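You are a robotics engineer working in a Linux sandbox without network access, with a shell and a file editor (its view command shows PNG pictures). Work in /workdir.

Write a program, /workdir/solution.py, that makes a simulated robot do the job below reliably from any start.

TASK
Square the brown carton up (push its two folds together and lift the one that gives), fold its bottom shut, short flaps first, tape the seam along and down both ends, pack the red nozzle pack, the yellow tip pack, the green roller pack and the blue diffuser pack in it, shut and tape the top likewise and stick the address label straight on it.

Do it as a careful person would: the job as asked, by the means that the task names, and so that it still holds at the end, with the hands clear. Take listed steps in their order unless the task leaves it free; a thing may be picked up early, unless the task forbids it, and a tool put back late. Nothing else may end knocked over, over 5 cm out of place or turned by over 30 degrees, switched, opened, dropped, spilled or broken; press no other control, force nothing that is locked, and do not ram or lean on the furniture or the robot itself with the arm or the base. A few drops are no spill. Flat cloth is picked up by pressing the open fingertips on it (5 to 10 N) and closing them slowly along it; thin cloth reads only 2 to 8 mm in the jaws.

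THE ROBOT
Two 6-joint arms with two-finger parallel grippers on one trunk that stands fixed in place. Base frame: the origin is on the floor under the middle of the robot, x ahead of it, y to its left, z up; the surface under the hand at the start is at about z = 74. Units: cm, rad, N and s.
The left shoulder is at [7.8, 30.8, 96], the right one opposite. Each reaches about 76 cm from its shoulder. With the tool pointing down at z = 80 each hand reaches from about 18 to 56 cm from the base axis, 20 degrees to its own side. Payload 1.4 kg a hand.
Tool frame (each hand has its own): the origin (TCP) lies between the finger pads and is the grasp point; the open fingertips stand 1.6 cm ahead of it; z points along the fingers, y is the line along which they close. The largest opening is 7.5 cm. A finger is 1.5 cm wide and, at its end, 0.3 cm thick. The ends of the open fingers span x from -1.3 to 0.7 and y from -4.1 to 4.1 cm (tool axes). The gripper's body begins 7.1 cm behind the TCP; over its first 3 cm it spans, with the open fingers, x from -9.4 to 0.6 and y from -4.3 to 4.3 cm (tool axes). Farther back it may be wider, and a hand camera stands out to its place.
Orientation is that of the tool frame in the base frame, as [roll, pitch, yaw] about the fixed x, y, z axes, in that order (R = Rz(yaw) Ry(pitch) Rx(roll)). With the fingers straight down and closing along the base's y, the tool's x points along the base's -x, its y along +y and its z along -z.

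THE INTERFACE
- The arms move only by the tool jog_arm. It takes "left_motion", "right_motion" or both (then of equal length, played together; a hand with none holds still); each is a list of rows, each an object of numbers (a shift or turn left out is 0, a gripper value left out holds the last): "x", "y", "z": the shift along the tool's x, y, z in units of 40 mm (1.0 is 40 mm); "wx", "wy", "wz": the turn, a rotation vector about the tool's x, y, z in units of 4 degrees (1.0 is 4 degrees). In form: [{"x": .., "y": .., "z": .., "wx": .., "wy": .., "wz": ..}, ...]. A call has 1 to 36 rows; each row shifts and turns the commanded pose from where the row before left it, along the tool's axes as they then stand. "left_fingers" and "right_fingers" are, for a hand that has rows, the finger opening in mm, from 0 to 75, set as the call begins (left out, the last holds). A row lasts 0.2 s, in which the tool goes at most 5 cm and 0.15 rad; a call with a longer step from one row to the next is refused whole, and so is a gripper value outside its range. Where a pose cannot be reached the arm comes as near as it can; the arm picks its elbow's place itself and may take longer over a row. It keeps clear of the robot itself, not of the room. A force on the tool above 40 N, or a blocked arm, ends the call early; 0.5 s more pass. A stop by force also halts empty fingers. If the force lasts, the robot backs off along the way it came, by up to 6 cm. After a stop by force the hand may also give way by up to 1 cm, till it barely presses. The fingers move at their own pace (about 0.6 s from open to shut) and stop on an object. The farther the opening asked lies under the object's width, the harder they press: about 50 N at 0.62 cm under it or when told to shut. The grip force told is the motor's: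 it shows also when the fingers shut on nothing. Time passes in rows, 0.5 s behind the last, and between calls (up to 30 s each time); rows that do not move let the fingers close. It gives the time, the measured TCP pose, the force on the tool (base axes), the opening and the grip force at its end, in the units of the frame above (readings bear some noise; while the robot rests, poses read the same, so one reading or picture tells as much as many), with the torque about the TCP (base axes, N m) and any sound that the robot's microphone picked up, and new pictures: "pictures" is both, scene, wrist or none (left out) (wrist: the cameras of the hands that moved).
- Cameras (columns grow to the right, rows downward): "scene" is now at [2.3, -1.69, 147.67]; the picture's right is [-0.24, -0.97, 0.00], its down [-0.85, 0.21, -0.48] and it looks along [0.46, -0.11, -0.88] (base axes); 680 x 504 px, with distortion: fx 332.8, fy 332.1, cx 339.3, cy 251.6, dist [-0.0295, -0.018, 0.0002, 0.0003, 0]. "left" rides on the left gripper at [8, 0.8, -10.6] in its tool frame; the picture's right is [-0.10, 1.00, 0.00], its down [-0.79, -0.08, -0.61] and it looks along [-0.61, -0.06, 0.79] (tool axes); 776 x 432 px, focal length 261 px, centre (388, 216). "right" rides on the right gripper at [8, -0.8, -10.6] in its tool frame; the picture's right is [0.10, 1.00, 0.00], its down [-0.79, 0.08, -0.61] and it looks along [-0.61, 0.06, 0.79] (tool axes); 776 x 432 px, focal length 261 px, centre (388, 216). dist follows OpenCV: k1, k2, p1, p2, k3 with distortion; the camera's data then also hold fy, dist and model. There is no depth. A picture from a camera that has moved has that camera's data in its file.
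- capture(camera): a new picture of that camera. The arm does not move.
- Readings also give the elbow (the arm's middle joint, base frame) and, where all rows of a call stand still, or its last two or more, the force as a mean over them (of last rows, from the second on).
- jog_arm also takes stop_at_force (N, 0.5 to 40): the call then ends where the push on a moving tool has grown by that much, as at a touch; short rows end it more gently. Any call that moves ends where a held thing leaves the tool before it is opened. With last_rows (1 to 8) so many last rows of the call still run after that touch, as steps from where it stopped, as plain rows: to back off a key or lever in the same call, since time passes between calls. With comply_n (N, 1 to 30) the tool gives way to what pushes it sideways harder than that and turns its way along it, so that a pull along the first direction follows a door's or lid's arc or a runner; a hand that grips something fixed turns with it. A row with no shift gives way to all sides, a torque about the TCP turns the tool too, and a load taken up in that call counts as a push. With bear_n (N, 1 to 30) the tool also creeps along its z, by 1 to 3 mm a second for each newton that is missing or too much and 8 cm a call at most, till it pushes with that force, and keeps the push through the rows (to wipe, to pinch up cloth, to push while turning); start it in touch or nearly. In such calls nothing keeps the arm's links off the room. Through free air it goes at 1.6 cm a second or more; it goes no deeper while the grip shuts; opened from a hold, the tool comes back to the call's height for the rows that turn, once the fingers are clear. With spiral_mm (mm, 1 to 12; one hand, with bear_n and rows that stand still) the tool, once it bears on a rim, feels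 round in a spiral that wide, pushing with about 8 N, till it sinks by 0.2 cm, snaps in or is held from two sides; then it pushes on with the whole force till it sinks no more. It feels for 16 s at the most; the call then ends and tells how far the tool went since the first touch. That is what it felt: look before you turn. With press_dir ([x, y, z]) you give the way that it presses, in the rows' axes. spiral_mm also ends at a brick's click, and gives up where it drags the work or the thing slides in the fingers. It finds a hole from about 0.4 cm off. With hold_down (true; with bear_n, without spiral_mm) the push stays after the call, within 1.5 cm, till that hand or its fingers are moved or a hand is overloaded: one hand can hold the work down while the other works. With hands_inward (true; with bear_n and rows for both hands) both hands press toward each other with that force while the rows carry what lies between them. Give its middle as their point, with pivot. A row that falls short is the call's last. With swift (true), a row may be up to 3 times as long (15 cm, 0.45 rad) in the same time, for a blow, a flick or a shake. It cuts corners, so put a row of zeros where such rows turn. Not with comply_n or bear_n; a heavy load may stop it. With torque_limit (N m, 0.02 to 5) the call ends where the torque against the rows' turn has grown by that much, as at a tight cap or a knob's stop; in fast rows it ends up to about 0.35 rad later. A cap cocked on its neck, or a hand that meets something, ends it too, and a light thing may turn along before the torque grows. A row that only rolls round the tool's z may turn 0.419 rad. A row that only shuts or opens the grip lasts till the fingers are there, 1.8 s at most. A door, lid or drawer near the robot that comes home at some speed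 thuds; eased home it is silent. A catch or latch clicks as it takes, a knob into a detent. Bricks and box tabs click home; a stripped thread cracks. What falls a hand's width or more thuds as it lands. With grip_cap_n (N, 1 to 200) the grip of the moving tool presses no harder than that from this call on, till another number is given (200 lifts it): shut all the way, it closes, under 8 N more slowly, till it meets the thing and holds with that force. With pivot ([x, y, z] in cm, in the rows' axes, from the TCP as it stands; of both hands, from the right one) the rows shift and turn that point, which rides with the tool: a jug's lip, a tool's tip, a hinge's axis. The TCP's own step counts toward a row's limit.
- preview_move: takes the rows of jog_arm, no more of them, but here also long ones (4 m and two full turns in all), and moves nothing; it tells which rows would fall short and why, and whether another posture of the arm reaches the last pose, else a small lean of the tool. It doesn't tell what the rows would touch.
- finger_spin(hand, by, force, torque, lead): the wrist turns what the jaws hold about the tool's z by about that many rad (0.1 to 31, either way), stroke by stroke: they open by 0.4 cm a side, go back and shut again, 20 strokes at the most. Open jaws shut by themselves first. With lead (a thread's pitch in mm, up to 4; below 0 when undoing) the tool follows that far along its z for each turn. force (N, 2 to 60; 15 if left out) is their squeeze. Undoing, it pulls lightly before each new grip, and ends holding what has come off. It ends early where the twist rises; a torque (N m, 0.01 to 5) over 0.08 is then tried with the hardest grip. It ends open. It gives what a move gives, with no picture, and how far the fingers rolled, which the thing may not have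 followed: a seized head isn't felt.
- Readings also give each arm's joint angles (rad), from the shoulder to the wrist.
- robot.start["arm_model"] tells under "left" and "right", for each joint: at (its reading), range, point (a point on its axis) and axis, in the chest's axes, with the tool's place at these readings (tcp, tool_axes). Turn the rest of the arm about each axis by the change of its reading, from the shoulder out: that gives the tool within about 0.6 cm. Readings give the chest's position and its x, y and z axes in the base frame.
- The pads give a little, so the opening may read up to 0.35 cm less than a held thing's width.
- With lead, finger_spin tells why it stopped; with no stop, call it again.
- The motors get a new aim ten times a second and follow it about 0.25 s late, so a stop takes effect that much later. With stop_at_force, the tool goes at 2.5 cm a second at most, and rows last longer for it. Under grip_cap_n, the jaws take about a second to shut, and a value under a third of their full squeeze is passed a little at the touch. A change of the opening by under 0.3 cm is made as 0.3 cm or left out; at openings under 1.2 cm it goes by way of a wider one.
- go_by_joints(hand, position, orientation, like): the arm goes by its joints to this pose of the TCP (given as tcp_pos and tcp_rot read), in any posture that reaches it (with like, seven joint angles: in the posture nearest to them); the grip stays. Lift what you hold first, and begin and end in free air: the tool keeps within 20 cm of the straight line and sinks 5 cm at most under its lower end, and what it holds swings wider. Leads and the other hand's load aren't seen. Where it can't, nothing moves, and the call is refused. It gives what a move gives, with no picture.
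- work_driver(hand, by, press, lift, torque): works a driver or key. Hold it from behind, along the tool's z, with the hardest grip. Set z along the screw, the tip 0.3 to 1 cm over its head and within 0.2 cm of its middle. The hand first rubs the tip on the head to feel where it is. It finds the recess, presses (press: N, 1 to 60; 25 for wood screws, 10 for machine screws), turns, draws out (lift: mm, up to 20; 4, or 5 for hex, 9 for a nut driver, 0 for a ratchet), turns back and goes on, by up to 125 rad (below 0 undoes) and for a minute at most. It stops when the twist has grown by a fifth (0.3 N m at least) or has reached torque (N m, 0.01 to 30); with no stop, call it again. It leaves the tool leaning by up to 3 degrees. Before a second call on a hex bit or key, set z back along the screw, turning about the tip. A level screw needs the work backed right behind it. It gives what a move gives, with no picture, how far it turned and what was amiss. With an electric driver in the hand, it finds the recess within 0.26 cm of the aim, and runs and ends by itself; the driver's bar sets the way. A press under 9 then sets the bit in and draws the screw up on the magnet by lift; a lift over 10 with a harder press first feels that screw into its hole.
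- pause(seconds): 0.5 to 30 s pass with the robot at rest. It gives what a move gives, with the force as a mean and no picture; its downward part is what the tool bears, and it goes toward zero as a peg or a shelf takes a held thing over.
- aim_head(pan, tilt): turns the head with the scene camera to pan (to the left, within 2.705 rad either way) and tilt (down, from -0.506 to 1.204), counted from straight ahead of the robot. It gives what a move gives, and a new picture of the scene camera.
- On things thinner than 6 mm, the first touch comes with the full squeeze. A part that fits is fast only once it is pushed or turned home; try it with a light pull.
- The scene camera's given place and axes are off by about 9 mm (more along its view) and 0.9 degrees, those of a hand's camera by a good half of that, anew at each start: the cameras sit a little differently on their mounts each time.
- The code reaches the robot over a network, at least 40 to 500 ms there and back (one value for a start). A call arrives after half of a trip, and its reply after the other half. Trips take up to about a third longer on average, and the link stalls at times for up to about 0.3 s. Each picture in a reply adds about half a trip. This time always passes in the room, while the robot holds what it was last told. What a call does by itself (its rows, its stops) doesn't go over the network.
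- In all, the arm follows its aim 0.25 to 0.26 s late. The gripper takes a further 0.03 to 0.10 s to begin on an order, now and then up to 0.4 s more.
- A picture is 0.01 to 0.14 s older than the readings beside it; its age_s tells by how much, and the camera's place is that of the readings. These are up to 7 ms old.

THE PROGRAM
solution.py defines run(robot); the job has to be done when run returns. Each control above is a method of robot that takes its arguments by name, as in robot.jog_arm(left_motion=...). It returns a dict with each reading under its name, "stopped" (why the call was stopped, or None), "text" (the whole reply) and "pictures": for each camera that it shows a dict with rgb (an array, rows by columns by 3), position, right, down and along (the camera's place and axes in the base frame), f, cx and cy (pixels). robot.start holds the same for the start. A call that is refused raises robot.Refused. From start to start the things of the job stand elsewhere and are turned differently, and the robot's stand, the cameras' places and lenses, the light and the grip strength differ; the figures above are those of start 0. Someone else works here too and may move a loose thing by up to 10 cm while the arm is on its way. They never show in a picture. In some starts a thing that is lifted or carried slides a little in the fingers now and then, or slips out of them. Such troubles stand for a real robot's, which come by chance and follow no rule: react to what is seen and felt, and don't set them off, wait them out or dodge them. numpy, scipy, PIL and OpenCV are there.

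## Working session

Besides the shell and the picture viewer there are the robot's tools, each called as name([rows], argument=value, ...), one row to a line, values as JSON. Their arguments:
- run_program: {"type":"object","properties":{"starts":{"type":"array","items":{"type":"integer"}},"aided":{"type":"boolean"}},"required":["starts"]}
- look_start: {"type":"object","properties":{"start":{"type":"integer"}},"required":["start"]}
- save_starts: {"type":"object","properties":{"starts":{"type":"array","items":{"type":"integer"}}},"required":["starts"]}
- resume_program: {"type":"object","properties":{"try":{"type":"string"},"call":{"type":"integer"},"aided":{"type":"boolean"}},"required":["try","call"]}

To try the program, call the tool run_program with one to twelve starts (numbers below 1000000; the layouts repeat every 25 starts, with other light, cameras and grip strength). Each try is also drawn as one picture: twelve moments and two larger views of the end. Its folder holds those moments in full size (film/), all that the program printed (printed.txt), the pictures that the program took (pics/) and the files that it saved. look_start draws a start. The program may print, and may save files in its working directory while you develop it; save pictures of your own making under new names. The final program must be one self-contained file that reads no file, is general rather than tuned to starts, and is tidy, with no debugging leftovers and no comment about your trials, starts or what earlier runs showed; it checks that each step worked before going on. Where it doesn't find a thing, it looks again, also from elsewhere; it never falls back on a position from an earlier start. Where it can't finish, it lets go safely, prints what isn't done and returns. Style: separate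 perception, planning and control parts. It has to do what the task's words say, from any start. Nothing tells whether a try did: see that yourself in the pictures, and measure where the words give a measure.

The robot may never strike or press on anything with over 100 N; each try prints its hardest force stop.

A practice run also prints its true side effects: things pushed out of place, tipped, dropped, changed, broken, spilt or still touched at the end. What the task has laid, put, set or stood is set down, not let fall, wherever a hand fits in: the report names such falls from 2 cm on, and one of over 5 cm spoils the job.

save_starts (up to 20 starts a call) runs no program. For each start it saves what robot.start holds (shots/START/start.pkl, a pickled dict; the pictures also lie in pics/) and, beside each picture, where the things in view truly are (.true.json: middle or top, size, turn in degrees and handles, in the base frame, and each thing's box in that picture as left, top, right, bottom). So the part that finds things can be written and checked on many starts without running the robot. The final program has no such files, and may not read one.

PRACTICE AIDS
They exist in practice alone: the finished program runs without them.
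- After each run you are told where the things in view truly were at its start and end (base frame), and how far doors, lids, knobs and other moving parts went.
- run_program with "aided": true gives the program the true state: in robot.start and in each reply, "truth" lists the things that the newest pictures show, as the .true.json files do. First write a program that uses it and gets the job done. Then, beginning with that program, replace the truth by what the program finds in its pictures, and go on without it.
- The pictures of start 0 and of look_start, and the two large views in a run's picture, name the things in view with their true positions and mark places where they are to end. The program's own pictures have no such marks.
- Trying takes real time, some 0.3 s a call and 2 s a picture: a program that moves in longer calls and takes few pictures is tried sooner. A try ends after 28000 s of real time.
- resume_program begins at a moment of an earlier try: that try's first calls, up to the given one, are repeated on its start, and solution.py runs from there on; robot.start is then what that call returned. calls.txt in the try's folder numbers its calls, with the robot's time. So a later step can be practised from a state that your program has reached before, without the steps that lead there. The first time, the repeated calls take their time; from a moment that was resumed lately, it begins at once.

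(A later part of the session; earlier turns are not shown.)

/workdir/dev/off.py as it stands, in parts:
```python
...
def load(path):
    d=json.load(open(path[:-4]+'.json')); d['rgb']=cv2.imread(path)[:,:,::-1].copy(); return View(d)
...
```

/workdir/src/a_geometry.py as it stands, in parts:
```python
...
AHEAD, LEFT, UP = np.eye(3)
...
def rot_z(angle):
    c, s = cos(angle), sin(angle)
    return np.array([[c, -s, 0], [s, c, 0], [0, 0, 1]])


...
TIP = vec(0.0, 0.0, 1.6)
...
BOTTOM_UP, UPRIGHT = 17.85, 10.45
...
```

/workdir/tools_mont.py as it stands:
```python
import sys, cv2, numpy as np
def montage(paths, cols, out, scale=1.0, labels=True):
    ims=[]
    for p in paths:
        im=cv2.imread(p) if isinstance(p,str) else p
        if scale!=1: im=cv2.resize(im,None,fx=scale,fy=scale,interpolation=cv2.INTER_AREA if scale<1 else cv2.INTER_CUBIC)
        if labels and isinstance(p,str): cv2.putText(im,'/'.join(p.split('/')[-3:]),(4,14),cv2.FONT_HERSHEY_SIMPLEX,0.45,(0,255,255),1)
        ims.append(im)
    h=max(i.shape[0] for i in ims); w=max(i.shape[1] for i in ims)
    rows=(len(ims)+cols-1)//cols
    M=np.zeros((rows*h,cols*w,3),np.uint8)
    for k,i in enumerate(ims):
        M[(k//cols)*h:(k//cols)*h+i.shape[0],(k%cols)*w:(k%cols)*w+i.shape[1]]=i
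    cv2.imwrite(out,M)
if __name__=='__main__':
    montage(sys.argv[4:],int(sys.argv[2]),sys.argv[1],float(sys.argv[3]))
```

```bash
cd /workdir && grep -n "^def \|^class \|^[A-Z_]* *=\|^[A-Z_, ]* =" src/b_perception.py | head -100; sed -n '/^def standing_form/,/^def shut_form/p' src/b_perception.py | head -50; sed -n '/^def find_carton/,/^def find_gun/p' src/b_perception.py | head -60
```

```text
10:COLOURS = {"card": (-76, -36, 0.21), "red": (-30, 15, 0.4), "yellow": (-100, -71, 0.35), "green": (-170, -120, 0.3),
12:TOP_VIEW = np.stack(np.meshgrid(np.arange(15.0, 100.0, 0.2), np.arange(-90.0, 70.0, 0.2), indexing="ij"), axis=-1)
15:class View:
98:def fit_outline(view, evidence, shape, guesses, steps, margin=4.0):
134:def calibrate_head(pictures):
164:def find_table(view):
176:def find_leaflet(view, table):
195:def cylinder(middle, radius, half):
200:def flat_shape(values):
204:def tube_shape(values):
211:def lying_shape(values):
215:def standing_shape(top):
228:def pack_shape(size):
232:def label_shape(values):
237:def gun_shape(values):
243:def search(view, evidence, shape, middles, yaws, more=(), more_steps=()):
255:def card_middles(view, table):
260:def find_flat_carton(view, table):
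276:def filled_in(mask):
284:def pack_evidence(view, name):
294:def find_pack(view, name, table, taken=(), fallen=False):
307:def shows_inside(view, name, box):
312:def find_gun(view, table):
317:def label_evidence(view):
322:def find_label(view, table):
332:FLAT = Form(flat_shape, (), flat_block)
333:LYING = Form(lying_shape, (), lambda frame: block_on(frame, (BOTTOM_UP, 2 * HALF_LENGTH, 2 * HALF_WIDTH)))
336:def tube_form(lean):
342:def standing_form(top, folded=0):
349:def shut_form(top):
353:def trusted(fit):
357:def find_carton(view, table, form, near):
378:def find_pack_below(view, name, near):
386:def find_roller(view, gun):
399:def find_roller_end(view, box, place):
409:def top_face(view, solid):
419:def taped_share(view, box, top):
433:def find_stuck_label(view, box):
443:class Bench:
def standing_form(top, folded=0):
    """The standing box with so many of its upper flaps folded."""
    rests = np.array([flap.rest for flap in FLAPS])
    angles, stages = rests * (np.arange(4) < folded), np.vstack([np.tri(5, 4, -1), (0, 1, 0, 0), (1, 1, 0, 1)])
    return Form(standing_shape(top), tuple(angles), lambda frame: box_block(frame, top + FLAP * cos(min(angles))), 0.8 * top - 2.1, tuple(rests * stages), True)


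def shut_form(top):
def find_carton(view, table, form, near):
    """The carton in a form, where it is expected or else anywhere."""
    card = cv2.morphologyEx((view.coloured("card") > 0.5).astype(np.uint8), cv2.MORPH_CLOSE, np.ones((3, 3)))
    holes = np.zeros(card.shape, np.uint8)
    cv2.drawContours(holes, cv2.findContours(card, cv2.RETR_EXTERNAL, cv2.CHAIN_APPROX_SIMPLE)[0], -1, 1, -1)
    evidence = np.maximum(view.evidence("card"), 2.0 * cv2.erode(holes, np.ones((3, 3))) - 1).astype(np.float32)
    evidence[cv2.dilate(view.coloured("tape").astype(np.float32), np.ones((3, 3))) > 0.9] = 0.0
    steps, yaw = (10.0,) * len(form.more), yaw_of(near.R)

    def fitted(place, *choices):
        return fit_outline(view, evidence, form.shape, [(*place, *more) for more in choices], (1.0, 1.0, 4.0, *steps))

    fit = fitted((*near.p[:2], yaw), form.more, *form.others)
    if form is FLAT:
        return fit if trusted(fit) else find_flat_carton(view, table)
    if not trusted(fit) or fit.misfit > 0.025:
        anywhere = search(view, evidence, form.shape, card_middles(view, table), yaw + np.arange(-80, 90, 10), form.more, steps)
        fit = anywhere if not trusted(fit) or trusted(anywhere) and anywhere.misfit < 0.6 * fit.misfit else fit
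    return fitted(fit.values[:3], *form.others) if form.others and trusted(fit) else fit


def find_pack_below(view, name, near):
    """A pack as a hand's camera sees it, between the dark fingers."""
    evidence, _ = pack_evidence(view, name)
    evidence = np.where(view.tones[2] < -1.0, np.maximum(evidence, 0), evidence)
    guesses = [(near.p[0] + x, near.p[1] + y, yaw_of(near.R)) for x in (-1.5, 0, 1.5) for y in (-1.5, 0, 1.5)]
    return fit_outline(view, evidence, pack_shape(near.size), guesses, (0.7, 0.7, 5.0), 2.0)


def find_roller(view, gun):
    """The gun in the hand, near a pose; the first two values tell how far its roller is off along x and y."""
    strip = np.vstack([cylinder(GUN_ROLLER, ROLLER_RADIUS, TAPE_WIDTH / 2), [(7.5, -2.2, z) for z in (-2.4, 2.4)]])
    parts = strip, cylinder(GUN_ROLL, ROLL_RADIUS, TAPE_WIDTH / 2), corners(GUN_HANDLE)

    def shape(values):
        turned = rot_x(values[2]) @ rot_y(values[3]) @ gun.R
        return [spot(gun, *GUN_ROLLER) + vec(*values[:2], 0) + (part - GUN_ROLLER) @ turned.T for part in parts]

    guesses = [(x, y, 0, 0) for x in (-2, 0, 2) for y in (-2, 0, 2)]
    return fit_outline(view, view.evidence("gun"), shape, guesses, (0.8, 0.8, 3.0, 3.0), 1.5)


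def find_roller_end(view, box, place):
    """The roller on the box's top, near a place in the box's frame, by its black end; the values tell how far it is off."""
    disc = cylinder(np.zeros(3), 0.7, 0.0)[:18:2] @ rot_y(90).T
    offsets = np.array([(x, y, 0.0) for x in np.arange(-2.5, 2.55, 0.1) for y in np.arange(-1.6, 1.7, 0.2)])
    on, *beyond = (view.sample(view.tones[2], box.p + (place + offsets[:, None] + disc - AHEAD * out) @ box.R.T).mean(axis=1)
                   for out in (2.7, 3.8, 4.4, 5.0))
    contrast = np.min(beyond, axis=0) - on - 0.05 * np.linalg.norm(offsets, axis=1)
    return Fit(offsets[contrast.argmax()], 0.0, contrast.max())


def top_face(view, solid):
    """What the top of a box shows: its "open" inside, a "taped" seam or "plain" card."""
    _, strength, light = view.tones
    lines = np.array([[solid.centre + solid.R @ (solid.half * (x, y, 1)) for y in np.linspace(-0.7, 0.7, 15)] for x in np.linspace(-0.7, 0.7, 15)])
    if np.median(view.sample(light, lines)) < -0.25:
        return "open"
    strips = np.median(view.sample(strength, lines), axis=1)
    return "taped" if np.sort(strips[3:-3])[-3] > 1.3 * np.median(strips) else "plain"
```

```bash
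cd /workdir && grep -n "SINGLE_FOLD\|def single_fold\|def from_hinge\|FLAPS =" src/*.py | head; sed -n '/^def single_fold/,/^def [a-z]*[^e]/p' src/c_poses.py | head -40; grep -n -A12 "^SINGLE_FOLD" src/c_poses.py; grep -n -B1 -A8 "^Flap\b\|^Flap =\|class Flap" src/*.py | head -40
```

```text
src/a_geometry.py:271:SHORT_FLAPS = Flap("left", 18, 0.0, LEFT, 11.15, -0.6, 7.4, 4.8, 90.0), Flap("right", 18, 0.0, -LEFT, 11.15, -0.6, 7.4, 4.8, 90.0)
src/a_geometry.py:272:LONG_FLAPS = Flap("left", 42, 0.0, AHEAD, 7.7, -0.25, 11.0, 7.0, 53.0), Flap("right", 0, 7.4, -AHEAD, 7.7, -0.25, 11.0, 7.0, 53.0)
src/a_geometry.py:273:FLAPS = SHORT_FLAPS + LONG_FLAPS
src/c_poses.py:228:SINGLE_FOLD = ((-5.7, 6.3, 4, 0.0, 0.0), (-3.2, 4.8, 4, 0.15, 0.0), (0.0, 4.5, 4, 0.7, 0.3), (1.7, 4.1, 5, 0.7, 0.45), (3.3, 3.7, 8, 0.7, 0.6),
src/c_poses.py:248:def single_fold(box, top, flap, opposite, step, push=0.0, slid=0.0):
src/c_poses.py:257:def from_hinge(box, top, flap, tip):
src/c_poses.py:274:    steps = [single_fold(box, top, *pair, step) for pair in (LONG_FLAPS, LONG_FLAPS[::-1]) for step in SINGLE_FOLD[:1] + SINGLE_FOLD[1::3]]
src/e_job.py:511:        self.approach(hands(SINGLE_FOLD[0]), {each.side: each.opening for each in (flap, opposite)})
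src/e_job.py:512:        arms.move(together([hands(step) for step in SINGLE_FOLD[1:3]]), step=0.9)
src/e_job.py:513:        for step in SINGLE_FOLD[3:]:
def single_fold(box, top, flap, opposite, step, push=0.0, slid=0.0):
    """Both hands' poses at a step of folding one flap, with a further push and the box slid that far, while the other hand
    braces the wall under the opposite flap."""
    inside, above, pitch, inward, down = step
    return {flap.side: flap_pose(box, top, flap, inside + slid, above, pitch, inward + push, down),
            opposite.side: flap_pose(box, top, opposite, -0.8 if inward else -3.8, -2.2, BRACING_PITCH[opposite.side], inward + push, 0.0,
                                     1.4 if opposite.lean > 30 else 1.0)}


def from_hinge(box, top, flap, tip):
228:SINGLE_FOLD = ((-5.7, 6.3, 4, 0.0, 0.0), (-3.2, 4.8, 4, 0.15, 0.0), (0.0, 4.5, 4, 0.7, 0.3), (1.7, 4.1, 5, 0.7, 0.45), (3.3, 3.7, 8, 0.7, 0.6),
229-               (4.3, 2.9, 14, 0.55, 0.8), (5.0, 1.6, 22, 0.35, 0.95), (5.3, 0.0, 32, 0.1, 1.3))
230-BRACING_PITCH = {"left": 45, "right": 58}
231-
232-
233-def flap_pose(box, top, flap, inside, above, pitch, inward=0.0, down=0.0, lean=1.0):
234-    """A fingertip at a flap's hinge. At a low pitch the fingers' sloping backs push the flap by its edge."""
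235-    tip = spot(box, *flap.out * (flap.half - inside) + UP * (top + flap.rise + above))
236-    axes = pointing(pitch, azimuth_of(-flap.out), -INWARD[flap.side] * flap.lean * lean)
237-    return bearing(flap.side, placing(tip, box.R @ axes), (tip, -flap.force * (inward * box.R @ flap.out + down * UP)))
238-
239-
240-def tucking_pose(box, top, flap, angle, effort=0.0, back=0.0):
src/a_geometry.py-269-# the force (N) that folds it and the angle that it springs back to. Two spread fingers keep the box from spinning.
src/a_geometry.py:270:Flap = namedtuple("Flap", "side lean opening out half rise reach force rest")
src/a_geometry.py-271-SHORT_FLAPS = Flap("left", 18, 0.0, LEFT, 11.15, -0.6, 7.4, 4.8, 90.0), Flap("right", 18, 0.0, -LEFT, 11.15, -0.6, 7.4, 4.8, 90.0)
src/a_geometry.py-272-LONG_FLAPS = Flap("left", 42, 0.0, AHEAD, 7.7, -0.25, 11.0, 7.0, 53.0), Flap("right", 0, 7.4, -AHEAD, 7.7, -0.25, 11.0, 7.0, 53.0)
src/a_geometry.py-273-FLAPS = SHORT_FLAPS + LONG_FLAPS
src/a_geometry.py-274-
src/a_geometry.py-275-PACKS = {"red": (8.0, 5.4, 3.0), "yellow": (6.2, 4.2, 2.8), "green": (4.6, 4.6, 3.2), "blue": (7.2, 3.6, 3.0)}
src/a_geometry.py-276-
src/a_geometry.py-277-# A pack on the table: the frame under its middle, and its length, width and height as it lies there.
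src/a_geometry.py-278-Pack = namedtuple("Pack", "p R size")
```

```bash
cd /workdir && cat dev/t_fold.py | head -50; ls runs | tail -12; grep -n "see_carton\|find_carton" runs/108_start6/trace.txt | tail -30 | cut -c1-220; sed -n '/^def standing_shape/,/^def pack_shape/p' src/b_perception.py
```

```text
from lib import *
import sys
def tip(x,s,off=TIP):
    R=Rotation.from_euler('xyz',x[s+'_tcp_rot']).as_matrix(); return np.array(x[s+'_tcp_pos'])+R@off,R
for run in sys.argv[1:]:
    log=pickle.load(open(f'/workdir/runs/{run}/log.pkl','rb')); T={}
    for n,name,chain,x,aim in log:
        for t in x.get('truth') or []: T[t['name']]=t
        if chain.startswith('move<fold_flap') and name=='jog_arm':
            C=T['brown carton']; top=BOTTOM_UP if C['centre'][2]>83 else UPRIGHT
            yaw=C['yaw']+90; c=np.array(C['centre']); A=rot_z(yaw)@AHEAD
            sgn=1 if top==BOTTOM_UP else -1
            mid=c+A*7.7*sgn
            o=[]
            for s,sg in (('left',1),('right',-1)):
                p,R=tip(x,s); d=p-mid
                F=np.array(x[s+'_contact_force'])
                o.append('%s in %5.1f up %5.1f al %4.1f Fin %3.0f Fz %3.0f'%(s[0],7.7-sg*d@A,p[2]-74-top+.25,d@rot_z(yaw)@LEFT,F@A*sg,F[2]))
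            fl=[T[k]['now'] for k in T if ('back' in k or 'front' in k) and ('bottom' if top==BOTTOM_UP else 'top') in k]
            if 'up  1' not in o[0][:20] or 1: print(run[4:],n,'yaw %.0f'%yaw,*o,np.round(fl))
107_start2
107_start3
107_start4
107_start7
108_start0
108_start1
108_start12
108_start16
108_start2
108_start4
108_start5
108_start6
918:    find_carton  [ 47.1  -2.8  62.4 100.7 105.2  44.3  29.5] misfit 0.02 seen 0.95
921:#734 1604 picture<scene<find<see_carton PIC
922:    find_carton  [ 47.2  -2.8  62.5  95.1 103.3  44.8  29.1] misfit 0.02 seen 0.95
931:#743 1625 picture<scene<find<see_carton PIC
932:    find_carton  [47.5 -2.6 63.3 97.3 95.8 56.7 31.4] misfit 0.01 seen 0.95
935:#746 1635 picture<scene<find<see_carton PIC
936:    find_carton  [47.6 -2.7 63.3 90.6 90.7 56.5  1.1] misfit 0.01 seen 0.83
946:#756 1656 picture<scene<find<see_carton PIC
947:    find_carton  [47.1 -3.5 67.5 90.5 88.2 58.8 -1.9] misfit 0.01 seen 0.90
954:#760 1665 picture<scene<find<see_carton PIC
955:    find_carton  [47.  -3.5 67.7 89.9 89.6 56.1 55.1] misfit 0.01 seen 0.96
958:#763 1678 picture<scene<find<see_carton PIC
959:    find_carton  [47.  -3.5 67.4 89.9 90.  54.9 53.4] misfit 0.01 seen 0.84
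969:#773 1700 picture<scene<find<see_carton PIC
970:    find_carton  [46.4 -4.9 74.3 90.7 90.3 55.4 55.3] misfit 0.01 seen 0.91
973:#776 1710 picture<scene<find<see_carton PIC
974:    find_carton  [46.3 -4.9 74.5 91.7 89.1 55.1 55. ] misfit 0.01 seen 0.95
978:#780 1718 picture<scene<find<see_carton PIC
979:    find_carton  [47.2 -3.1 63.4 89.9 90.1 56.1 56.4] misfit 0.02 seen 0.94
988:#789 1734 picture<scene<find<see_carton PIC
989:    find_carton  [47.2 -3.1 63.6 90.6 90.3 55.9 55.7] misfit 0.01 seen 0.95
998:#797 1753 picture<scene<find<see_carton PIC
999:    find_carton  [47.3 -2.9 62.7 89.9 90.1 52.9 53.5] misfit 0.02 seen 0.69
1006:    find_carton  [47.1 -2.8 62.6] misfit 0.01 seen 0.58
1051:    find_carton  [47.1 -2.9 63.3] misfit 0.04 seen 0.54
1067:    find_carton  [47.1 -3.  63.9] misfit 0.02 seen 0.70
1082:#867 1884 picture<scene<find<see_carton PIC
1083:    find_carton  [47.1 -3.1 63.6] misfit 0.02 seen 0.70
1126:#906 1973 picture<scene<find<see_carton PIC
1127:    find_carton  [47.1 -3.  63.6] misfit 0.02 seen 0.83
def standing_shape(top):
    """The carton with its upper flaps shutting at top; after its place come these flaps' angles."""
    def shape(values):
        frame = on_table(*values[:3])
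        parts = [corners(box_block(frame, top - 0.3 * (len(values) > 3)))]
        for flap, angle in zip(FLAPS, np.minimum(values[3:], 90)):
            root = flap.out * flap.half + UP * (top + flap.rise)
            edge = root + FLAP * (UP * cos(angle) - flap.out * sin(angle))
            parts.append(np.array([spot(frame, *(point + np.cross(UP, flap.out) * end)) for point in (root, edge) for end in (-flap.reach, flap.reach)]))
        return parts
    return shape


def pack_shape(size):
```

```bash
cd /workdir && cat dev/wrap.py | head -120; cat dev/lib.py | head -70
```

```text
# ---------------------------------------------------------------- development wrapper
import re, pickle, sys, base64, traceback, time as _time
np.set_printoptions(precision=1, suppress=True, linewidth=200)
STOP_AFTER = None
RESUME = None
FORMS = {id(FLAT): ("FLAT",), id(LYING): ("LYING",)}
_KEEP = []
def _described(f):
    def g(*a):
        form = f(*a); _KEEP.append(form); FORMS[id(form)] = (f.__name__, a); return form
    return g
tube_form, standing_form, shut_form = _described(tube_form), _described(standing_form), _described(shut_form)
_trace = open("trace.txt", "w")
def note(*a):
    print(*a, file=_trace, flush=True)
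def _chain():
    f, names = sys._getframe(2), []
    while f:
        n = f.f_code.co_name
        if n not in ("send", "<genexpr>", "<lambda>", "attempt", "run", "<module>", "call", "_attempt", "_w", "<listcomp>", "<dictcomp>") and "solution" in f.f_code.co_filename: names.append(n)
        f = f.f_back
    return "<".join(names[:4])
def _short(name):
    name = name.replace("brown carton", "C").replace("address ", "").replace("red tape ", "")
    if "flap" in name: w = name.split(); return w[1][0] + w[2][0].upper()
    if "left wall" in name: return "th"
    if "pack" in name: return name.split()[0]
    return name
class Proxy:
    def __init__(s, robot):
        s.robot, s.start, s.Refused, s.n, s.T, s.log, s.pics, s.shown, s.cpu = robot, robot.start, robot.Refused, 0, {}, [], 0, {}, _time.process_time()
        s.arms = None; s.t = 0
    def __getattr__(s, name):
        def call(**k):
            cpu = _time.process_time() - s.cpu
            try: x = getattr(s.robot, name)(**k)
            except s.Refused as e:
                note("REFUSED", _chain(), e); raise
            s.cpu = _time.process_time()
            s.n += 1; s.t = x.get("time_s", s.t)
            line = "#%d %.0f %s%s" % (s.n, s.t, _chain(), " cpu%.0f" % cpu if cpu > 3 else "")
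            if x.get("pictures"): s.pics += len(x["pictures"]); line += " PIC"
            for h in SIDES:
                if h + "_motion" in k:
                    line += " %s%s F%s g%.1f" % (h[0].upper(), np.array(x[h + "_tcp_pos"]), np.round(x[h + "_contact_force"]).astype(int), x[h + "_finger_gap"])
            if x.get("stopped"): line += " STOPPED " + str(x["stopped"])
            if "out of reach" in x.get("text", ""): line += " SHORT"
            if x.get("heard"): line += " HEARD " + str(x["heard"])
            for t in x.get("truth") or []:
                key = _short(t["name"]); s.T[key] = t
                if "wall" in key or "inside" in key: continue
                v = np.array([t["now"] / 3.0]) if "now" in t else np.r_[np.array(t.get("centre", t.get("top"))) * 3, t.get("yaw", 0) / 2, t.get("tilt", 0) / 2]
                if key not in s.shown or np.abs(v - s.shown[key]).max() > 1:
                    s.shown[key] = v
                    line += " | %s=%s" % (key, "%.0f" % t["now"] if "now" in t else "%s,%.0f,t%.0f" % (np.array(t.get("centre", t.get("top"))), t.get("yaw", 0), t.get("tilt", 0)))
            note(re.sub(r"\[ +", "[", re.sub(r" +", " ", line)))
            s.log.append((s.n, name, _chain(), {k: v for k, v in x.items() if k != "pictures"}, s.arms and {h: tuple(a) for h, a in s.arms.aim.items()}))
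            return x
        return call
def true_box(proxy):
    t = proxy.T["C"]; return np.array(t["centre"]), t["yaw"], t["tilt"]
def _frame(f): return "(%.1f,%.1f,%.0f)" % (f.p[0], f.p[1], yaw_of(f.R))
_expect = expect
def expect(c, t):
    if not c: note("TROUBLE", t, "@", sys._getframe(1).f_code.co_name, "<", sys._getframe(2).f_code.co_name)
    return _expect(c, t)
def _logged(name):
    f = globals()[name]
    def _w(*a, **k):
        r = f(*a, **k)
        note("   ", name, k.get("name", a[1] if len(a) > 1 and isinstance(a[1], str) else ""), "%s misfit %.2f seen %.2f" % (_frame(r.values) + str(r.values.size) if isinstance(r.values, Pack) else r.values, r.misfit, r.seen) if isinstance(r, Fit) else r)
        return r
    globals()[name] = _w
for _n in ("find_carton", "find_flat_carton", "find_pack", "find_gun", "find_label", "find_pack_below", "find_roller", "taped_share", "find_stuck_label", "top_face", "find_roller_end", "shows_inside"):
    _logged(_n)
def _plain(x):
    if isinstance(x, Form): return ("@form", FORMS[id(x)])
    if isinstance(x, tuple) and hasattr(x, "_fields"): return ("@nt", type(x).__name__, [_plain(v) for v in x])
    if isinstance(x, np.ndarray): return ("@np", x.tolist(), x.shape)
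    if isinstance(x, (list, tuple)): return ("@" + type(x).__name__, [_plain(v) for v in x])
    if isinstance(x, dict): return ("@dict", {k: _plain(v) for k, v in x.items()})
    if isinstance(x, np.generic): return x.item()
    return x
def _full(x):
    if not isinstance(x, tuple): return x
    if x[0] == "@form": return globals()[x[1][0]](*x[1][1]) if len(x[1]) > 1 else globals()[x[1][0]]
    if x[0] == "@nt": return globals()[x[1]](*[_full(v) for v in x[2]])
    if x[0] == "@np": return np.array(x[1], float).reshape(x[2])
    if x[0] == "@dict": return {k: _full(v) for k, v in x[1].items()}
    return {"@list": list, "@tuple": tuple}[x[0]](_full(v) for v in x[1])
def _state(job):
    skip = ("arms", "eyes", "bench", "robot", "reply")
    return _plain({k: {a: b for a, b in vars(o).items() if a not in skip and not callable(b)} for k, o in (("job", job), ("arms", job.arms), ("eyes", job.eyes), ("bench", job.bench))})
def run(robot):
    proxy = Proxy(robot); job = Job(proxy); proxy.arms = job.arms
    steps, first, states = job.steps(), 0, {}
    if RESUME:
        first, proxy.n, state, reply = pickle.loads(base64.b64decode(RESUME))
        for k, o in (("job", job), ("arms", job.arms), ("eyes", job.eyes), ("bench", job.bench)): vars(o).update(_full(state)[k])
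        job.arms.reply = reply
    result = "DONE"
    def keep(key, number):
        states[key] = (number, proxy.n, _state(job), {k: v for k, v in job.arms.reply.items() if k not in ("pictures", "truth")})
        pickle.dump(states, open("states.pkl", "wb"))
    attempt = job.attempt
    def _attempt(step, *a, **k):
        keep("c%d" % proxy.n, -1); note("--- attempt", step.__name__, "at call", proxy.n); return attempt(step, *a, **k)
    job.attempt = _attempt; steps = job.steps(); job.keep = lambda: (keep("c%d" % proxy.n, -1), note("--- kept at call", proxy.n))
    if "experiment" in globals(): steps, first = [("experiment", lambda: experiment(job, proxy))], 0
    try:
        for number, (name, step) in list(enumerate(steps))[first:]:
            note("=== STEP", number, name, "at call", proxy.n)
            keep(number, number)
            if STOP_AFTER is not None and number > STOP_AFTER: result = "HALTED before " + name; break
            try: step()
            except Trouble as trouble:
                result = "FAILED %s: %s" % (name, trouble)
                with contextlib.suppress(Trouble): job.free_hands()
import sys,json,pickle,glob,os,time
sys.path.insert(0,'/workdir')
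from tools_mont import montage
for f in ('a_geometry','b_perception','c_planning','c_poses'): exec(open(f'/workdir/src/{f}.py').read())
np.set_printoptions(precision=2,suppress=True,linewidth=170)
def pic(path):
    d=json.load(open(path[:-4]+'.json')); d['rgb']=cv2.imread(path)[:,:,::-1].copy(); return d
def truth(s):
    d={}
    for c in ['scene','right','left']:
        for t in json.load(open(f'/workdir/shots/{s}/pics/000_{c}.true.json'))['things']: d[t['name']]=t
    return d
def overlay(v,parts,k=3,pad=25,im=None):
    im=cv2.resize(v.rgb[:,:,::-1].copy(),None,fx=k,fy=k,interpolation=cv2.INTER_CUBIC)
    for p in parts:
        h=cv2.convexHull(((v.project(p)+.5)*k-.5).astype(np.float32)); cv2.polylines(im,[np.round(h*8).astype(np.int32)],True,(255,255,0),1,cv2.LINE_AA,3)
    P=v.project(np.vstack(parts)); a=np.maximum(P.min(0)-pad,0).astype(int)*k; b=(P.max(0)+pad).astype(int)*k
    return im[a[1]:b[1],a[0]:b[0]]
def load_state(run,key):
    def full(x):
        if not isinstance(x, tuple): return x
        if x[0] == "@form": return globals()[x[1][0]](*x[1][1]) if len(x[1]) > 1 else globals()[x[1][0]]
        if x[0] == "@nt": return globals()[x[1]](*[full(v) for v in x[2]])
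        if x[0] == "@np": return np.array(x[1], float).reshape(x[2])
        if x[0] == "@dict": return {k: full(v) for k, v in x[1].items()}
        return {"@list": list, "@tuple": tuple}[x[0]](full(v) for v in x[1])
    st=full(pickle.load(open(f'/workdir/runs/{run}/states.pkl','rb'))[key][2]); b=Bench(); vars(b).update(st['bench']); return b,st['job']
```

```bash
cd /workdir && cat > dev/t_ang.py <<'E'
import sys,re,glob,collections
import numpy as np
res=collections.defaultdict(list)
for run in sys.argv[1:]:
  for path in sorted(glob.glob(f'/workdir/runs/{run}_start*/trace.txt')):
    T={};last='';step=0
    for line in open(path):
        if line.startswith('=== STEP'): step=int(line.split()[2])
        for k,v in re.findall(r'\| ([lrfb][BT])=(-?\d+)',line): T[k]=int(v)
        m=re.match(r'#(\d+) \d+ (\S+)',line)
        if m and 'PIC' not in line: last=m.group(2); n=m.group(1)
        m=re.match(r'\s+find_carton\s+\[(.*?)\] misfit (\S+) seen (\S+)',line)
        if m and step in (3,4,11,12):
            v=np.array(m.group(1).split(),float)
            if len(v)==7:
                s='B' if step<5 else 'T'
                t=(T.get('f'+s,0),T.get('b'+s,0))
                key=last.split('<')
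                key=[k for k in key if k not in ('move','jog','settle','travel','pause','grip')]
                res[(key[0] if key else last,s)].append((path.split('/')[3],n,v[5],v[6],t,float(m.group(3))))
for k,l in sorted(res.items()):
    e=np.array([[a-t[0],b-t[1]] for _,_,a,b,t,_ in l]); e2=np.array([[a-t[1],b-t[0]] for _,_,a,b,t,_ in l])
    if np.abs(e2).mean()<np.abs(e).mean(): e=e2
    print(k,len(l),'median',np.median(e,0).round(1),'n>8',(np.abs(e)>8).sum(0),'max',np.abs(e).max(0).round())
    if k[0] in ('take_gun','park'):
        for x,d in zip(l,e):
            if np.abs(d).max()>8: print('    ',x)
E
python3 dev/t_ang.py 105 106 107 108
```

```text
('approach', 'B') 135 median [1.1 0.2] n>8 [24 25] max [ 87. 104.]
('approach', 'T') 69 median [1.1 0.5] n>8 [11 18] max [49. 74.]
('fold_flap', 'B') 37 median [2.4 0.6] n>8 [4 8] max [45. 54.]
('fold_flap', 'T') 17 median [3.5 0.5] n>8 [0 3] max [ 6. 55.]
('park', 'B') 21 median [ -5.2 -96.2] n>8 [ 5 13] max [ 58. 103.]
     ('107_start0', '316', np.float64(83.0), np.float64(-11.2), (88, 90), 0.74)
     ('107_start0', '410', np.float64(83.9), np.float64(-10.4), (88, 90), 0.74)
     ('107_start12', '188', np.float64(65.7), np.float64(51.9), (53, 15), 0.96)
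     ('107_start2', '262', np.float64(84.5), np.float64(-8.0), (90, 90), 0.73)
     ('107_start2', '350', np.float64(85.0), np.float64(-8.0), (90, 90), 0.74)
     ('107_start2', '451', np.float64(82.9), np.float64(-8.4), (90, 90), 0.73)
     ('108_start16', '254', np.float64(30.1), np.float64(-13.3), (90, 88), 0.75)
     ('108_start16', '343', np.float64(38.0), np.float64(-13.3), (90, 88), 0.75)
     ('108_start16', '432', np.float64(42.3), np.float64(-13.4), (90, 88), 0.74)
     ('108_start2', '326', np.float64(85.8), np.float64(-8.6), (89, 91), 0.75)
     ('108_start4', '298', np.float64(82.7), np.float64(-1.3), (90, 89), 0.71)
     ('108_start6', '251', np.float64(62.5), np.float64(-6.2), (90, 89), 0.71)
     ('108_start6', '331', np.float64(84.0), np.float64(-6.2), (90, 89), 0.72)
     ('108_start6', '412', np.float64(84.4), np.float64(-5.9), (90, 89), 0.72)
('park', 'T') 11 median [1.6 0.3] n>8 [1 1] max [14. 12.]
     ('108_start1', '326', np.float64(-2.4), np.float64(0.1), (-4, -12), 0.95)
     ('108_start6', '722', np.float64(56.6), np.float64(37.6), (43, 30), 0.95)
('squeeze_along', 'B') 34 median [0.6 0.4] n>8 [ 0 11] max [  8. 100.]
('squeeze_along', 'T') 17 median [ 1.3 -0.6] n>8 [0 2] max [ 3. 75.]
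('take_gun', 'B') 33 median [0.7 2.4] n>8 [ 4 23] max [ 57. 103.]
     ('107_start0', '236', np.float64(82.1), np.float64(-11.3), (88, 90), 0.74)
     ('107_start0', '327', np.float64(84.1), np.float64(-11.0), (88, 90), 0.74)
     ('107_start0', '421', np.float64(83.8), np.float64(-10.0), (88, 90), 0.74)
     ('107_start12', '140', np.float64(60.7), np.float64(60.1), (53, 15), 0.95)
     ('107_start12', '331', np.float64(10.0), np.float64(54.9), (46, 9), 0.95)
     ('107_start12', '425', np.float64(10.7), np.float64(57.1), (48, 10), 0.96)
     ('107_start2', '180', np.float64(55.3), np.float64(61.4), (53, 53), 0.96)
     ('107_start2', '271', np.float64(83.7), np.float64(-7.9), (90, 90), 0.73)
     ('107_start2', '370', np.float64(84.2), np.float64(-8.0), (90, 90), 0.73)
     ('107_start2', '472', np.float64(83.2), np.float64(-7.6), (90, 90), 0.74)
     ('107_start3', '173', np.float64(55.1), np.float64(61.2), (53, 53), 0.95)
     ('107_start4', '221', np.float64(53.0), np.float64(62.0), (53, 53), 0.95)
     ('107_start4', '314', np.float64(83.1), np.float64(-1.2), (90, 89), 0.74)
     ('108_start16', '174', np.float64(54.2), np.float64(61.5), (53, 53), 0.95)
     ('108_start16', '263', np.float64(30.7), np.float64(-13.4), (90, 88), 0.74)
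     ('108_start16', '352', np.float64(42.3), np.float64(-13.2), (90, 88), 0.75)
     ('108_start16', '441', np.float64(40.2), np.float64(-13.2), (90, 88), 0.75)
     ('108_start2', '347', np.float64(86.6), np.float64(-8.4), (89, 91), 0.75)
     ('108_start4', '225', np.float64(43.3), np.float64(62.4), (53, 41), 0.95)
     ('108_start4', '307', np.float64(83.0), np.float64(-1.7), (90, 89), 0.71)
     ('108_start5', '189', np.float64(54.9), np.float64(61.1), (53, 53), 0.95)
     ('108_start6', '260', np.float64(82.3), np.float64(-6.1), (90, 89), 0.72)
     ('108_start6', '340', np.float64(84.0), np.float64(-6.0), (90, 89), 0.72)
     ('108_start6', '421', np.float64(85.1), np.float64(-6.1), (90, 89), 0.72)
('take_gun', 'T') 7 median [3.7 0.7] n>8 [0 0] max [5. 3.]
('true_up', 'B') 14 median [0.9 5.4] n>8 [0 5] max [ 5. 16.]
('tuck_short_flaps', 'B') 14 median [ 1.2 -1.6] n>8 [0 0] max [3. 3.]
('tuck_short_flaps', 'T') 8 median [ 1.4 89.6] n>8 [0 5] max [ 2. 95.]
```

```bash
cd /workdir && cat > dev/t_fold2.py <<'E'
from lib import *
import sys
def tip(x,s,off=TIP):
    R=Rotation.from_euler('xyz',x[s+'_tcp_rot']).as_matrix(); return np.array(x[s+'_tcp_pos'])+R@off,R
for pre in sys.argv[1:]:
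  for path in sorted(glob.glob(f'/workdir/runs/{pre}_start*/log.pkl')):
    log=pickle.load(open(path,'rb')); T={}; seq=[]
    def flush():
        if len(seq)>3:
            n,top,o,fl=seq[-2]; 
            side='left' if o['left'][1]>o['right'][1] and o['left'][0]>1 else 'right'
            if max(o['left'][0],o['right'][0])<9 : print(path.split('/')[3],n,'B' if top==BOTTOM_UP else 'T',side[0],'rows',len(seq),'in %.1f up %.1f Fin %.0f Fz %.0f'%tuple(o[side]),'brace %.1f'%o['left' if side=='right' else 'right'][0],'held',fl,'rest',seq[-1][3], 'ups',[round(float(s[2][side][1]),1) for s in seq[-6:-1]],'ins',[round(float(s[2][side][0]),1) for s in seq[-6:-1]])
        seq.clear()
    for n,name,chain,x,aim in log:
        for t in x.get('truth') or []: T[t['name']]=t
        if 'fold_flap<fold_long' in chain and chain.split('<')[1]=='fold_flap' and name=='jog_arm' and chain.startswith('move'):
            C=T['brown carton']; top=BOTTOM_UP if C['centre'][2]>83 else UPRIGHT
            yaw=C['yaw']+90; c=np.array(C['centre']); A=rot_z(yaw)@AHEAD
            sgn=1 if top==BOTTOM_UP else -1
            mid=c+A*7.7*sgn
            o={}
            for s,sg in (('left',1),('right',-1)):
                p,R=tip(x,s); d=p-mid
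                F=np.array(x[s+'_contact_force'])
                o[s]=(7.7-sg*d@A,p[2]-74-top+.25,F@A*sg,F[2])
            fl=[round(T[k]['now']) for k in T if ('back' in k or 'front' in k) and ('bottom' if top==BOTTOM_UP else 'top') in k]
            seq.append((n,top,o,fl))
        elif 'see_carton' in chain or 'travel' in chain: flush()
E
cd dev && python3 t_fold2.py 107 108 | cut -c1-200
```

```text
107_start0 108 B l rows 6 in 5.3 up 0.4 Fin -1 Fz 11 brace -0.6 held [91, -1] rest [53, -1] ups [5.6, 5.0, 4.1, 2.3, 0.4] ins [0.5, 3.9, 4.6, 5.5, 5.3]
107_start0 119 B r rows 6 in 5.7 up 0.8 Fin -1 Fz 12 brace -1.3 held [53, 90] rest [53, 53] ups [5.4, 5.1, 3.9, 2.4, 0.8] ins [1.0, 4.1, 4.8, 5.6, 5.7]
107_start12 102 B r rows 7 in -2.6 up -1.7 Fin 0 Fz -1 brace 8.2 held [23, 0] rest [15, 0] ups [-0.8, -0.8, -1.6, -2.3, -1.7] ins [-0.4, -0.8, -1.5, -3.7, -2.6]
107_start12 119 B r rows 6 in 7.8 up 1.1 Fin -2 Fz 13 brace -3.7 held [16, 90] rest [16, 53] ups [5.0, 4.5, 4.0, 2.0, 1.1] ins [1.7, 6.9, 7.7, 8.0, 7.8]
107_start12 201 B r rows 7 in -1.3 up -1.9 Fin 1 Fz 1 brace 6.2 held [1, 69] rest [9, 53] ups [-0.5, -0.7, -1.5, -2.3, -1.9] ins [-0.4, -0.5, -1.0, -2.1, -1.3]
107_start12 295 B r rows 6 in -1.9 up -2.4 Fin -1 Fz 0 brace 5.7 held [1, 70] rest [9, 53] ups [-1.6, -0.7, -0.8, -1.6, -2.4] ins [-0.4, -0.4, -0.5, -1.3, -1.9]
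107_start12 391 B r rows 7 in -1.1 up -2.0 Fin 0 Fz -1 brace 6.0 held [2, 71] rest [10, 53] ups [-0.8, -0.9, -1.4, -2.4, -2.0] ins [-0.4, -0.4, -0.6, -1.8, -1.1]
107_start2 124 B l rows 6 in 5.1 up 1.9 Fin 3 Fz 12 brace -0.7 held [91, -1] rest [48, -1] ups [5.5, 5.4, 4.9, 3.3, 1.9] ins [1.2, 4.0, 4.1, 4.9, 5.1]
107_start2 140 B l rows 6 in 6.3 up 1.8 Fin -0 Fz 15 brace -1.6 held [90, -1] rest [53, -1] ups [4.5, 4.0, 3.2, 2.1, 1.8] ins [3.5, 6.3, 6.6, 6.4, 6.3]
107_start2 151 B r rows 6 in 4.9 up 0.3 Fin -2 Fz 11 brace -0.7 held [53, 90] rest [53, 53] ups [5.4, 5.1, 4.0, 2.2, 0.3] ins [0.6, 3.3, 3.8, 4.8, 4.9]
107_start3 130 B l rows 6 in 6.6 up 0.5 Fin -1 Fz 11 brace -1.5 held [91, -1] rest [53, -1] ups [5.6, 5.6, 4.1, 2.1, 0.5] ins [1.1, 5.3, 6.3, 6.9, 6.6]
107_start3 141 B r rows 6 in 5.5 up 1.1 Fin -0 Fz 15 brace -1.2 held [53, 90] rest [53, 53] ups [5.2, 4.9, 3.8, 2.3, 1.1] ins [0.8, 4.3, 5.1, 5.7, 5.5]
107_start3 378 T l rows 6 in 5.8 up 0.5 Fin 1 Fz 14 brace -0.9 held [-7, 90] rest [-8, 53] ups [5.3, 4.9, 4.0, 2.2, 0.5] ins [1.0, 4.5, 5.1, 6.0, 5.8]
107_start3 389 T r rows 6 in 5.4 up 1.1 Fin -0 Fz 17 brace -1.1 held [90, 53] rest [53, 53] ups [5.3, 4.8, 3.9, 2.3, 1.1] ins [0.5, 3.8, 4.8, 5.4, 5.4]
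107_start4 190 B l rows 6 in 5.1 up 1.5 Fin 1 Fz 14 brace -0.7 held [90, -1] rest [53, -1] ups [5.6, 4.5, 4.1, 2.6, 1.5] ins [0.9, 4.4, 4.6, 5.4, 5.1]
107_start4 201 B r rows 6 in 4.9 up 0.3 Fin -1 Fz 9 brace -0.7 held [53, 90] rest [52, 53] ups [4.9, 4.7, 3.7, 2.1, 0.3] ins [0.6, 3.5, 4.0, 4.8, 4.9]
107_start7 109 B l rows 6 in 5.9 up 0.3 Fin -2 Fz 10 brace -1.1 held [-1, 90] rest [-1, 53] ups [5.5, 5.6, 4.2, 2.1, 0.3] ins [1.0, 4.7, 5.7, 6.5, 5.9]
107_start7 120 B r rows 6 in 5.4 up 0.5 Fin -1 Fz 11 brace -1.2 held [90, 53] rest [53, 53] ups [5.2, 4.8, 3.6, 2.0, 0.5] ins [1.0, 3.9, 4.6, 5.3, 5.4]
107_start7 349 T l rows 6 in 5.4 up 0.3 Fin 0 Fz 10 brace -0.8 held [90, -12] rest [53, -12] ups [5.5, 4.4, 3.8, 2.0, 0.3] ins [0.7, 3.6, 4.5, 5.4, 5.4]
107_start7 360 T r rows 6 in 5.0 up 0.5 Fin -0 Fz 13 brace -0.6 held [53, 90] rest [53, 53] ups [5.2, 4.7, 3.7, 2.1, 0.5] ins [0.8, 3.3, 4.2, 5.0, 5.0]
108_start0 116 B l rows 7 in 4.3 up 0.5 Fin 1 Fz 12 brace -0.3 held [91, -1] rest [53, -1] ups [4.2, 3.7, 2.9, 1.6, 0.5] ins [2.3, 2.8, 3.5, 4.0, 4.3]
108_start0 133 B r rows 12 in 3.8 up 0.8 Fin 9 Fz 11 brace 0.1 held [53, 90] rest [52, 53] ups [2.7, 1.5, 1.5, 0.8, 0.8] ins [2.8, 3.2, 3.6, 3.7, 3.8]
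108_start0 395 T l rows 7 in 4.5 up 0.5 Fin 2 Fz 11 brace -0.4 held [90, -13] rest [53, -13] ups [4.6, 4.1, 3.4, 1.9, 0.5] ins [2.4, 3.1, 3.6, 4.4, 4.5]
108_start0 413 T r rows 13 in 3.6 up 0.8 Fin 10 Fz 16 brace 0.1 held [53, 90] rest [53, 53] ups [1.5, 1.4, 0.8, 0.8, 0.8] ins [2.9, 3.5, 3.5, 3.6, 3.6]
108_start1 113 B l rows 11 in 4.0 up 1.7 Fin 9 Fz 13 brace -0.2 held [78, -1] rest [46, -1] ups [3.3, 2.2, 1.9, 1.8, 1.7] ins [3.0, 3.7, 3.7, 3.9, 4.0]
108_start1 127 B r rows 9 in 3.2 up -0.0 Fin 4 Fz 10 brace 0.5 held [46, 90] rest [46, 52] ups [3.9, 2.8, 2.7, 1.2, -0.0] ins [1.3, 1.7, 2.4, 2.9, 3.2]
108_start1 443 T l rows 11 in 3.8 up 1.6 Fin 8 Fz 15 brace -0.1 held [73, -11] rest [42, -11] ups [3.3, 2.7, 2.4, 1.7, 1.6] ins [2.9, 3.3, 3.6, 3.7, 3.8]
108_start1 465 T r rows 8 in 3.6 up -0.0 Fin 3 Fz 11 brace 0.3 held [42, 90] rest [42, 52] ups [3.4, 3.9, 2.5, 1.5, -0.0] ins [1.0, 1.7, 2.9, 3.4, 3.6]
108_start12 114 B l rows 7 in 4.8 up -0.8 Fin 2 Fz 11 brace -0.5 held [90, 0] rest [53, 0] ups [3.7, 3.3, 1.9, 0.3, -0.8] ins [1.9, 2.9, 4.0, 4.6, 4.8]
108_start12 128 B r rows 9 in 8.1 up 1.6 Fin -2 Fz 10 brace -2.4 held [57, 86] rest [51, 50] ups [2.6, 2.6, 2.4, 2.6, 1.6] ins [1.9, 2.3, 5.1, 8.7, 8.1]
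108_start12 358 T l rows 7 in 4.6 up -0.8 Fin 1 Fz 8 brace -0.3 held [90, -9] rest [53, -9] ups [3.7, 3.1, 2.3, 0.9, -0.8] ins [1.5, 2.9, 3.7, 4.4, 4.6]
108_start12 376 T r rows 13 in 4.6 up 1.1 Fin 5 Fz 15 brace -0.8 held [52, 90] rest [52, 53] ups [1.5, 1.5, 1.5, 1.5, 1.1] ins [3.6, 3.8, 3.8, 3.8, 4.6]
108_start16 132 B l rows 7 in 4.3 up 0.4 Fin 3 Fz 11 brace -0.5 held [90, -1] rest [53, -1] ups [3.8, 3.3, 2.9, 1.3, 0.4] ins [2.3, 2.9, 3.2, 4.0, 4.3]
108_start16 144 B r rows 7 in 4.8 up 0.8 Fin -1 Fz 13 brace -0.5 held [52, 90] rest [52, 53] ups [4.4, 4.0, 3.2, 1.8, 0.8] ins [3.2, 3.5, 4.2, 4.7, 4.8]
108_start2 131 B l rows 12 in 3.9 up 2.6 Fin 10 Fz 14 brace -0.3 held [69, -1] rest [39, -1] ups [3.4, 3.2, 3.0, 2.5, 2.6] ins [3.3, 3.6, 3.8, 3.9, 3.9]
108_start2 146 B r rows 10 in 3.4 up 0.4 Fin 9 Fz 11 brace 0.9 held [39, 90] rest [39, 53] ups [2.6, 2.7, 1.4, 0.4, 0.4] ins [1.2, 1.7, 2.7, 2.8, 3.4]
108_start2 203 B l rows 7 in 5.1 up 1.9 Fin 1 Fz 12 brace -0.6 held [90, 53] rest [53, 53] ups [3.9, 3.5, 2.8, 2.5, 1.9] ins [3.7, 3.9, 4.2, 4.2, 5.1]
108_start2 216 B r rows 8 in 4.1 up 0.3 Fin 4 Fz 12 brace 0.6 held [53, 90] rest [53, 53] ups [3.1, 2.1, 1.2, 0.3, 0.3] ins [3.2, 3.9, 4.1, 4.1, 4.1]
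108_start2 234 B r rows 8 in 4.3 up 0.3 Fin 4 Fz 12 brace 0.4 held [53, 91] rest [52, 53] ups [3.1, 2.1, 0.9, 0.3, 0.3] ins [3.4, 4.0, 4.3, 4.3, 4.3]
108_start4 180 B l rows 13 in 3.3 up 1.8 Fin 11 Fz 13 brace -0.2 held [73, -1] rest [41, -1] ups [2.4, 1.8, 1.8, 1.8, 1.8] ins [3.2, 3.3, 3.3, 3.3, 3.3]
108_start4 198 B r rows 11 in 3.5 up 0.3 Fin 6 Fz 12 brace 0.4 held [42, 91] rest [41, 53] ups [2.3, 2.2, 1.1, 1.3, 0.3] ins [1.6, 1.8, 2.3, 3.3, 3.5]
108_start5 147 B l rows 7 in 5.7 up 1.0 Fin 2 Fz 12 brace -0.6 held [91, -1] rest [53, -1] ups [4.4, 4.1, 3.1, 1.9, 1.0] ins [2.7, 3.1, 3.9, 4.5, 5.7]
108_start5 162 B r rows 10 in 7.6 up 0.4 Fin 4 Fz 10 brace -2.1 held [53, 90] rest [53, 53] ups [2.8, 2.9, 2.5, 0.4, 0.4] ins [2.0, 5.1, 7.8, 7.2, 7.6]
108_start5 389 T l rows 7 in 5.7 up 1.0 Fin 2 Fz 12 brace -0.6 held [-12, 90] rest [-12, 53] ups [4.2, 3.9, 3.3, 2.0, 1.0] ins [2.7, 3.2, 3.4, 4.2, 5.7]
108_start5 408 T r rows 14 in 4.8 up 0.6 Fin 7 Fz 11 brace 0.2 held [90, 52] rest [53, 52] ups [1.2, 1.2, 1.2, 0.5, 0.6] ins [2.9, 2.9, 2.9, 3.3, 4.8]
108_start6 146 B l rows 7 in 4.5 up 0.3 Fin 1 Fz 11 brace -0.2 held [90, 0] rest [53, 0] ups [4.3, 3.6, 3.0, 1.4, 0.3] ins [2.3, 3.1, 3.5, 4.3, 4.5]
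108_start6 159 B r rows 8 in 4.4 up 0.4 Fin 3 Fz 12 brace -0.6 held [53, 90] rest [52, 52] ups [3.8, 3.6, 2.6, 1.5, 0.4] ins [2.2, 2.9, 3.7, 4.2, 4.4]
108_start6 628 T l rows 7 in 4.4 up 0.3 Fin -0 Fz 11 brace -0.1 held [-9, 90] rest [-9, 52] ups [4.3, 3.6, 2.9, 1.5, 0.3] ins [2.3, 3.1, 3.6, 4.3, 4.4]
108_start6 642 T r rows 9 in 6.4 up 1.6 Fin -4 Fz 10 brace 0.2 held [33, 52] rest [14, 52] ups [2.5, 2.6, 2.7, 1.4, 1.6] ins [1.4, 2.1, 4.4, 6.4, 6.4]
108_start6 740 T l rows 7 in 5.2 up 0.3 Fin 1 Fz 10 brace -1.0 held [32, 90] rest [32, 53] ups [2.9, 2.6, 1.7, 0.7, 0.3] ins [4.5, 4.4, 4.7, 4.9, 5.2]
108_start6 753 T r rows 8 in 4.6 up 0.4 Fin 2 Fz 12 brace -0.2 held [90, 53] rest [53, 53] ups [3.6, 2.7, 1.4, 0.4, 0.4] ins [3.5, 4.0, 4.5, 4.5, 4.6]
108_start6 770 T r rows 8 in 2.9 up 0.5 Fin 5 Fz 12 brace 1.5 held [90, 53] rest [53, 53] ups [3.0, 1.9, 1.0, 0.4, 0.5] ins [2.0, 2.5, 2.8, 2.7, 2.9]
```

```bash
cd /workdir && for r in 108_start0 108_start1 108_start12 108_start16 108_start2 108_start4 108_start5 108_start6; do echo $r; grep "move<hold_flaps" runs/$r/trace.txt | awk '{print}' | grep -B0 "" | sed -e 's/move<hold_flaps<tape//' | cut -c1-110 | awk 'NR%4==0'; done; grep -n -A8 "^def straddle_pose" src/c_poses.py
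```

```text
108_start0
#174 443  L[41.4 -5.2 93.3] F[-3 2 16] g7.4
#436 1128  L[42.1 -8. 86.1] F[-2 0 16] g7.4
108_start1
#162 368  L[43. -5.6 93.9] F[-2 2 18] g7.5 | bB=90 | fB=88
108_start12
#166 433  L[41.4 -5.1 92.7] F[-1 1 15] g7.4 | fB=90 | bB=88
#399 1017  L[42.4 -2. 85.4] F[-1 1 17] g7.4 | bT=90
108_start16
#186 467  L[44.8 -1.4 93.1] F[-4 2 15] g7.4
#275 643  L[43.6 -0.8 93.2] F[-4 4 20] g7.5
#364 818  L[44.6 -1.2 93.2] F[-5 4 20] g7.5
#453 993  L[44.7 -1.3 93.2] F[-4 3 19] g7.5
108_start2
#181 420  L[39.8 -7.6 94.6] F[-2 2 18] g7.5 | bB=83 | fB=89
#256 606  L[41. -7.3 94.4] F[-2 0 19] g7.5
#360 783  L[40.2 -6.7 94.4] F[-6 4 21] g7.5
108_start4
#237 510  L[34.2 -5.1 93.7] F[-1 2 16] g7.5 | bB=76 | fB=90
#319 666  L[32.6 -4.6 93.6] F[-4 6 20] g7.5 | C=[33.4 -14.2 86.6],-28,t90 | fT=6
108_start5
#201 480  L[38.3 -7.2 93.7] F[-4 1 18] g7.4
#430 1007  L[38.8 -7.6 86.4] F[-4 2 19] g7.5
108_start6
#192 450  L[41.3 -4.7 93.4] F[-3 1 18] g7.5
#272 606  L[40.2 -4.5 93.3] F[-2 4 18] g7.5 | C=[41.1 -14.3 86.6],-27,t90 | fT=5
#353 766  L[40.1 -4.7 93.3] F[-2 4 19] g7.5
#434 925  L[40.2 -4.8 93.4] F[-3 3 19] g7.5
#686 1504  L[40.9 1.9 82.8] F[0 2 10] g7.5 | fT=56
#801 1761  L[42.8 -0.8 86. ] F[-3 3 18] g7.5
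301:def straddle_pose(box, height, force=0.0):
302-    """The open left hand with one fingertip on each long flap."""
303-    point = spot(box, 0, 3.0, height)
304-    return bearing("left", placing(point, box.R @ pointing(40, -90)), (point, -UP * force))
305-
306-
307-# --- The packs ---
308-
309-# Where a pack goes in the box: the hand's place across and along, its lean and pitch, and how far off its middle the pack is held.
```

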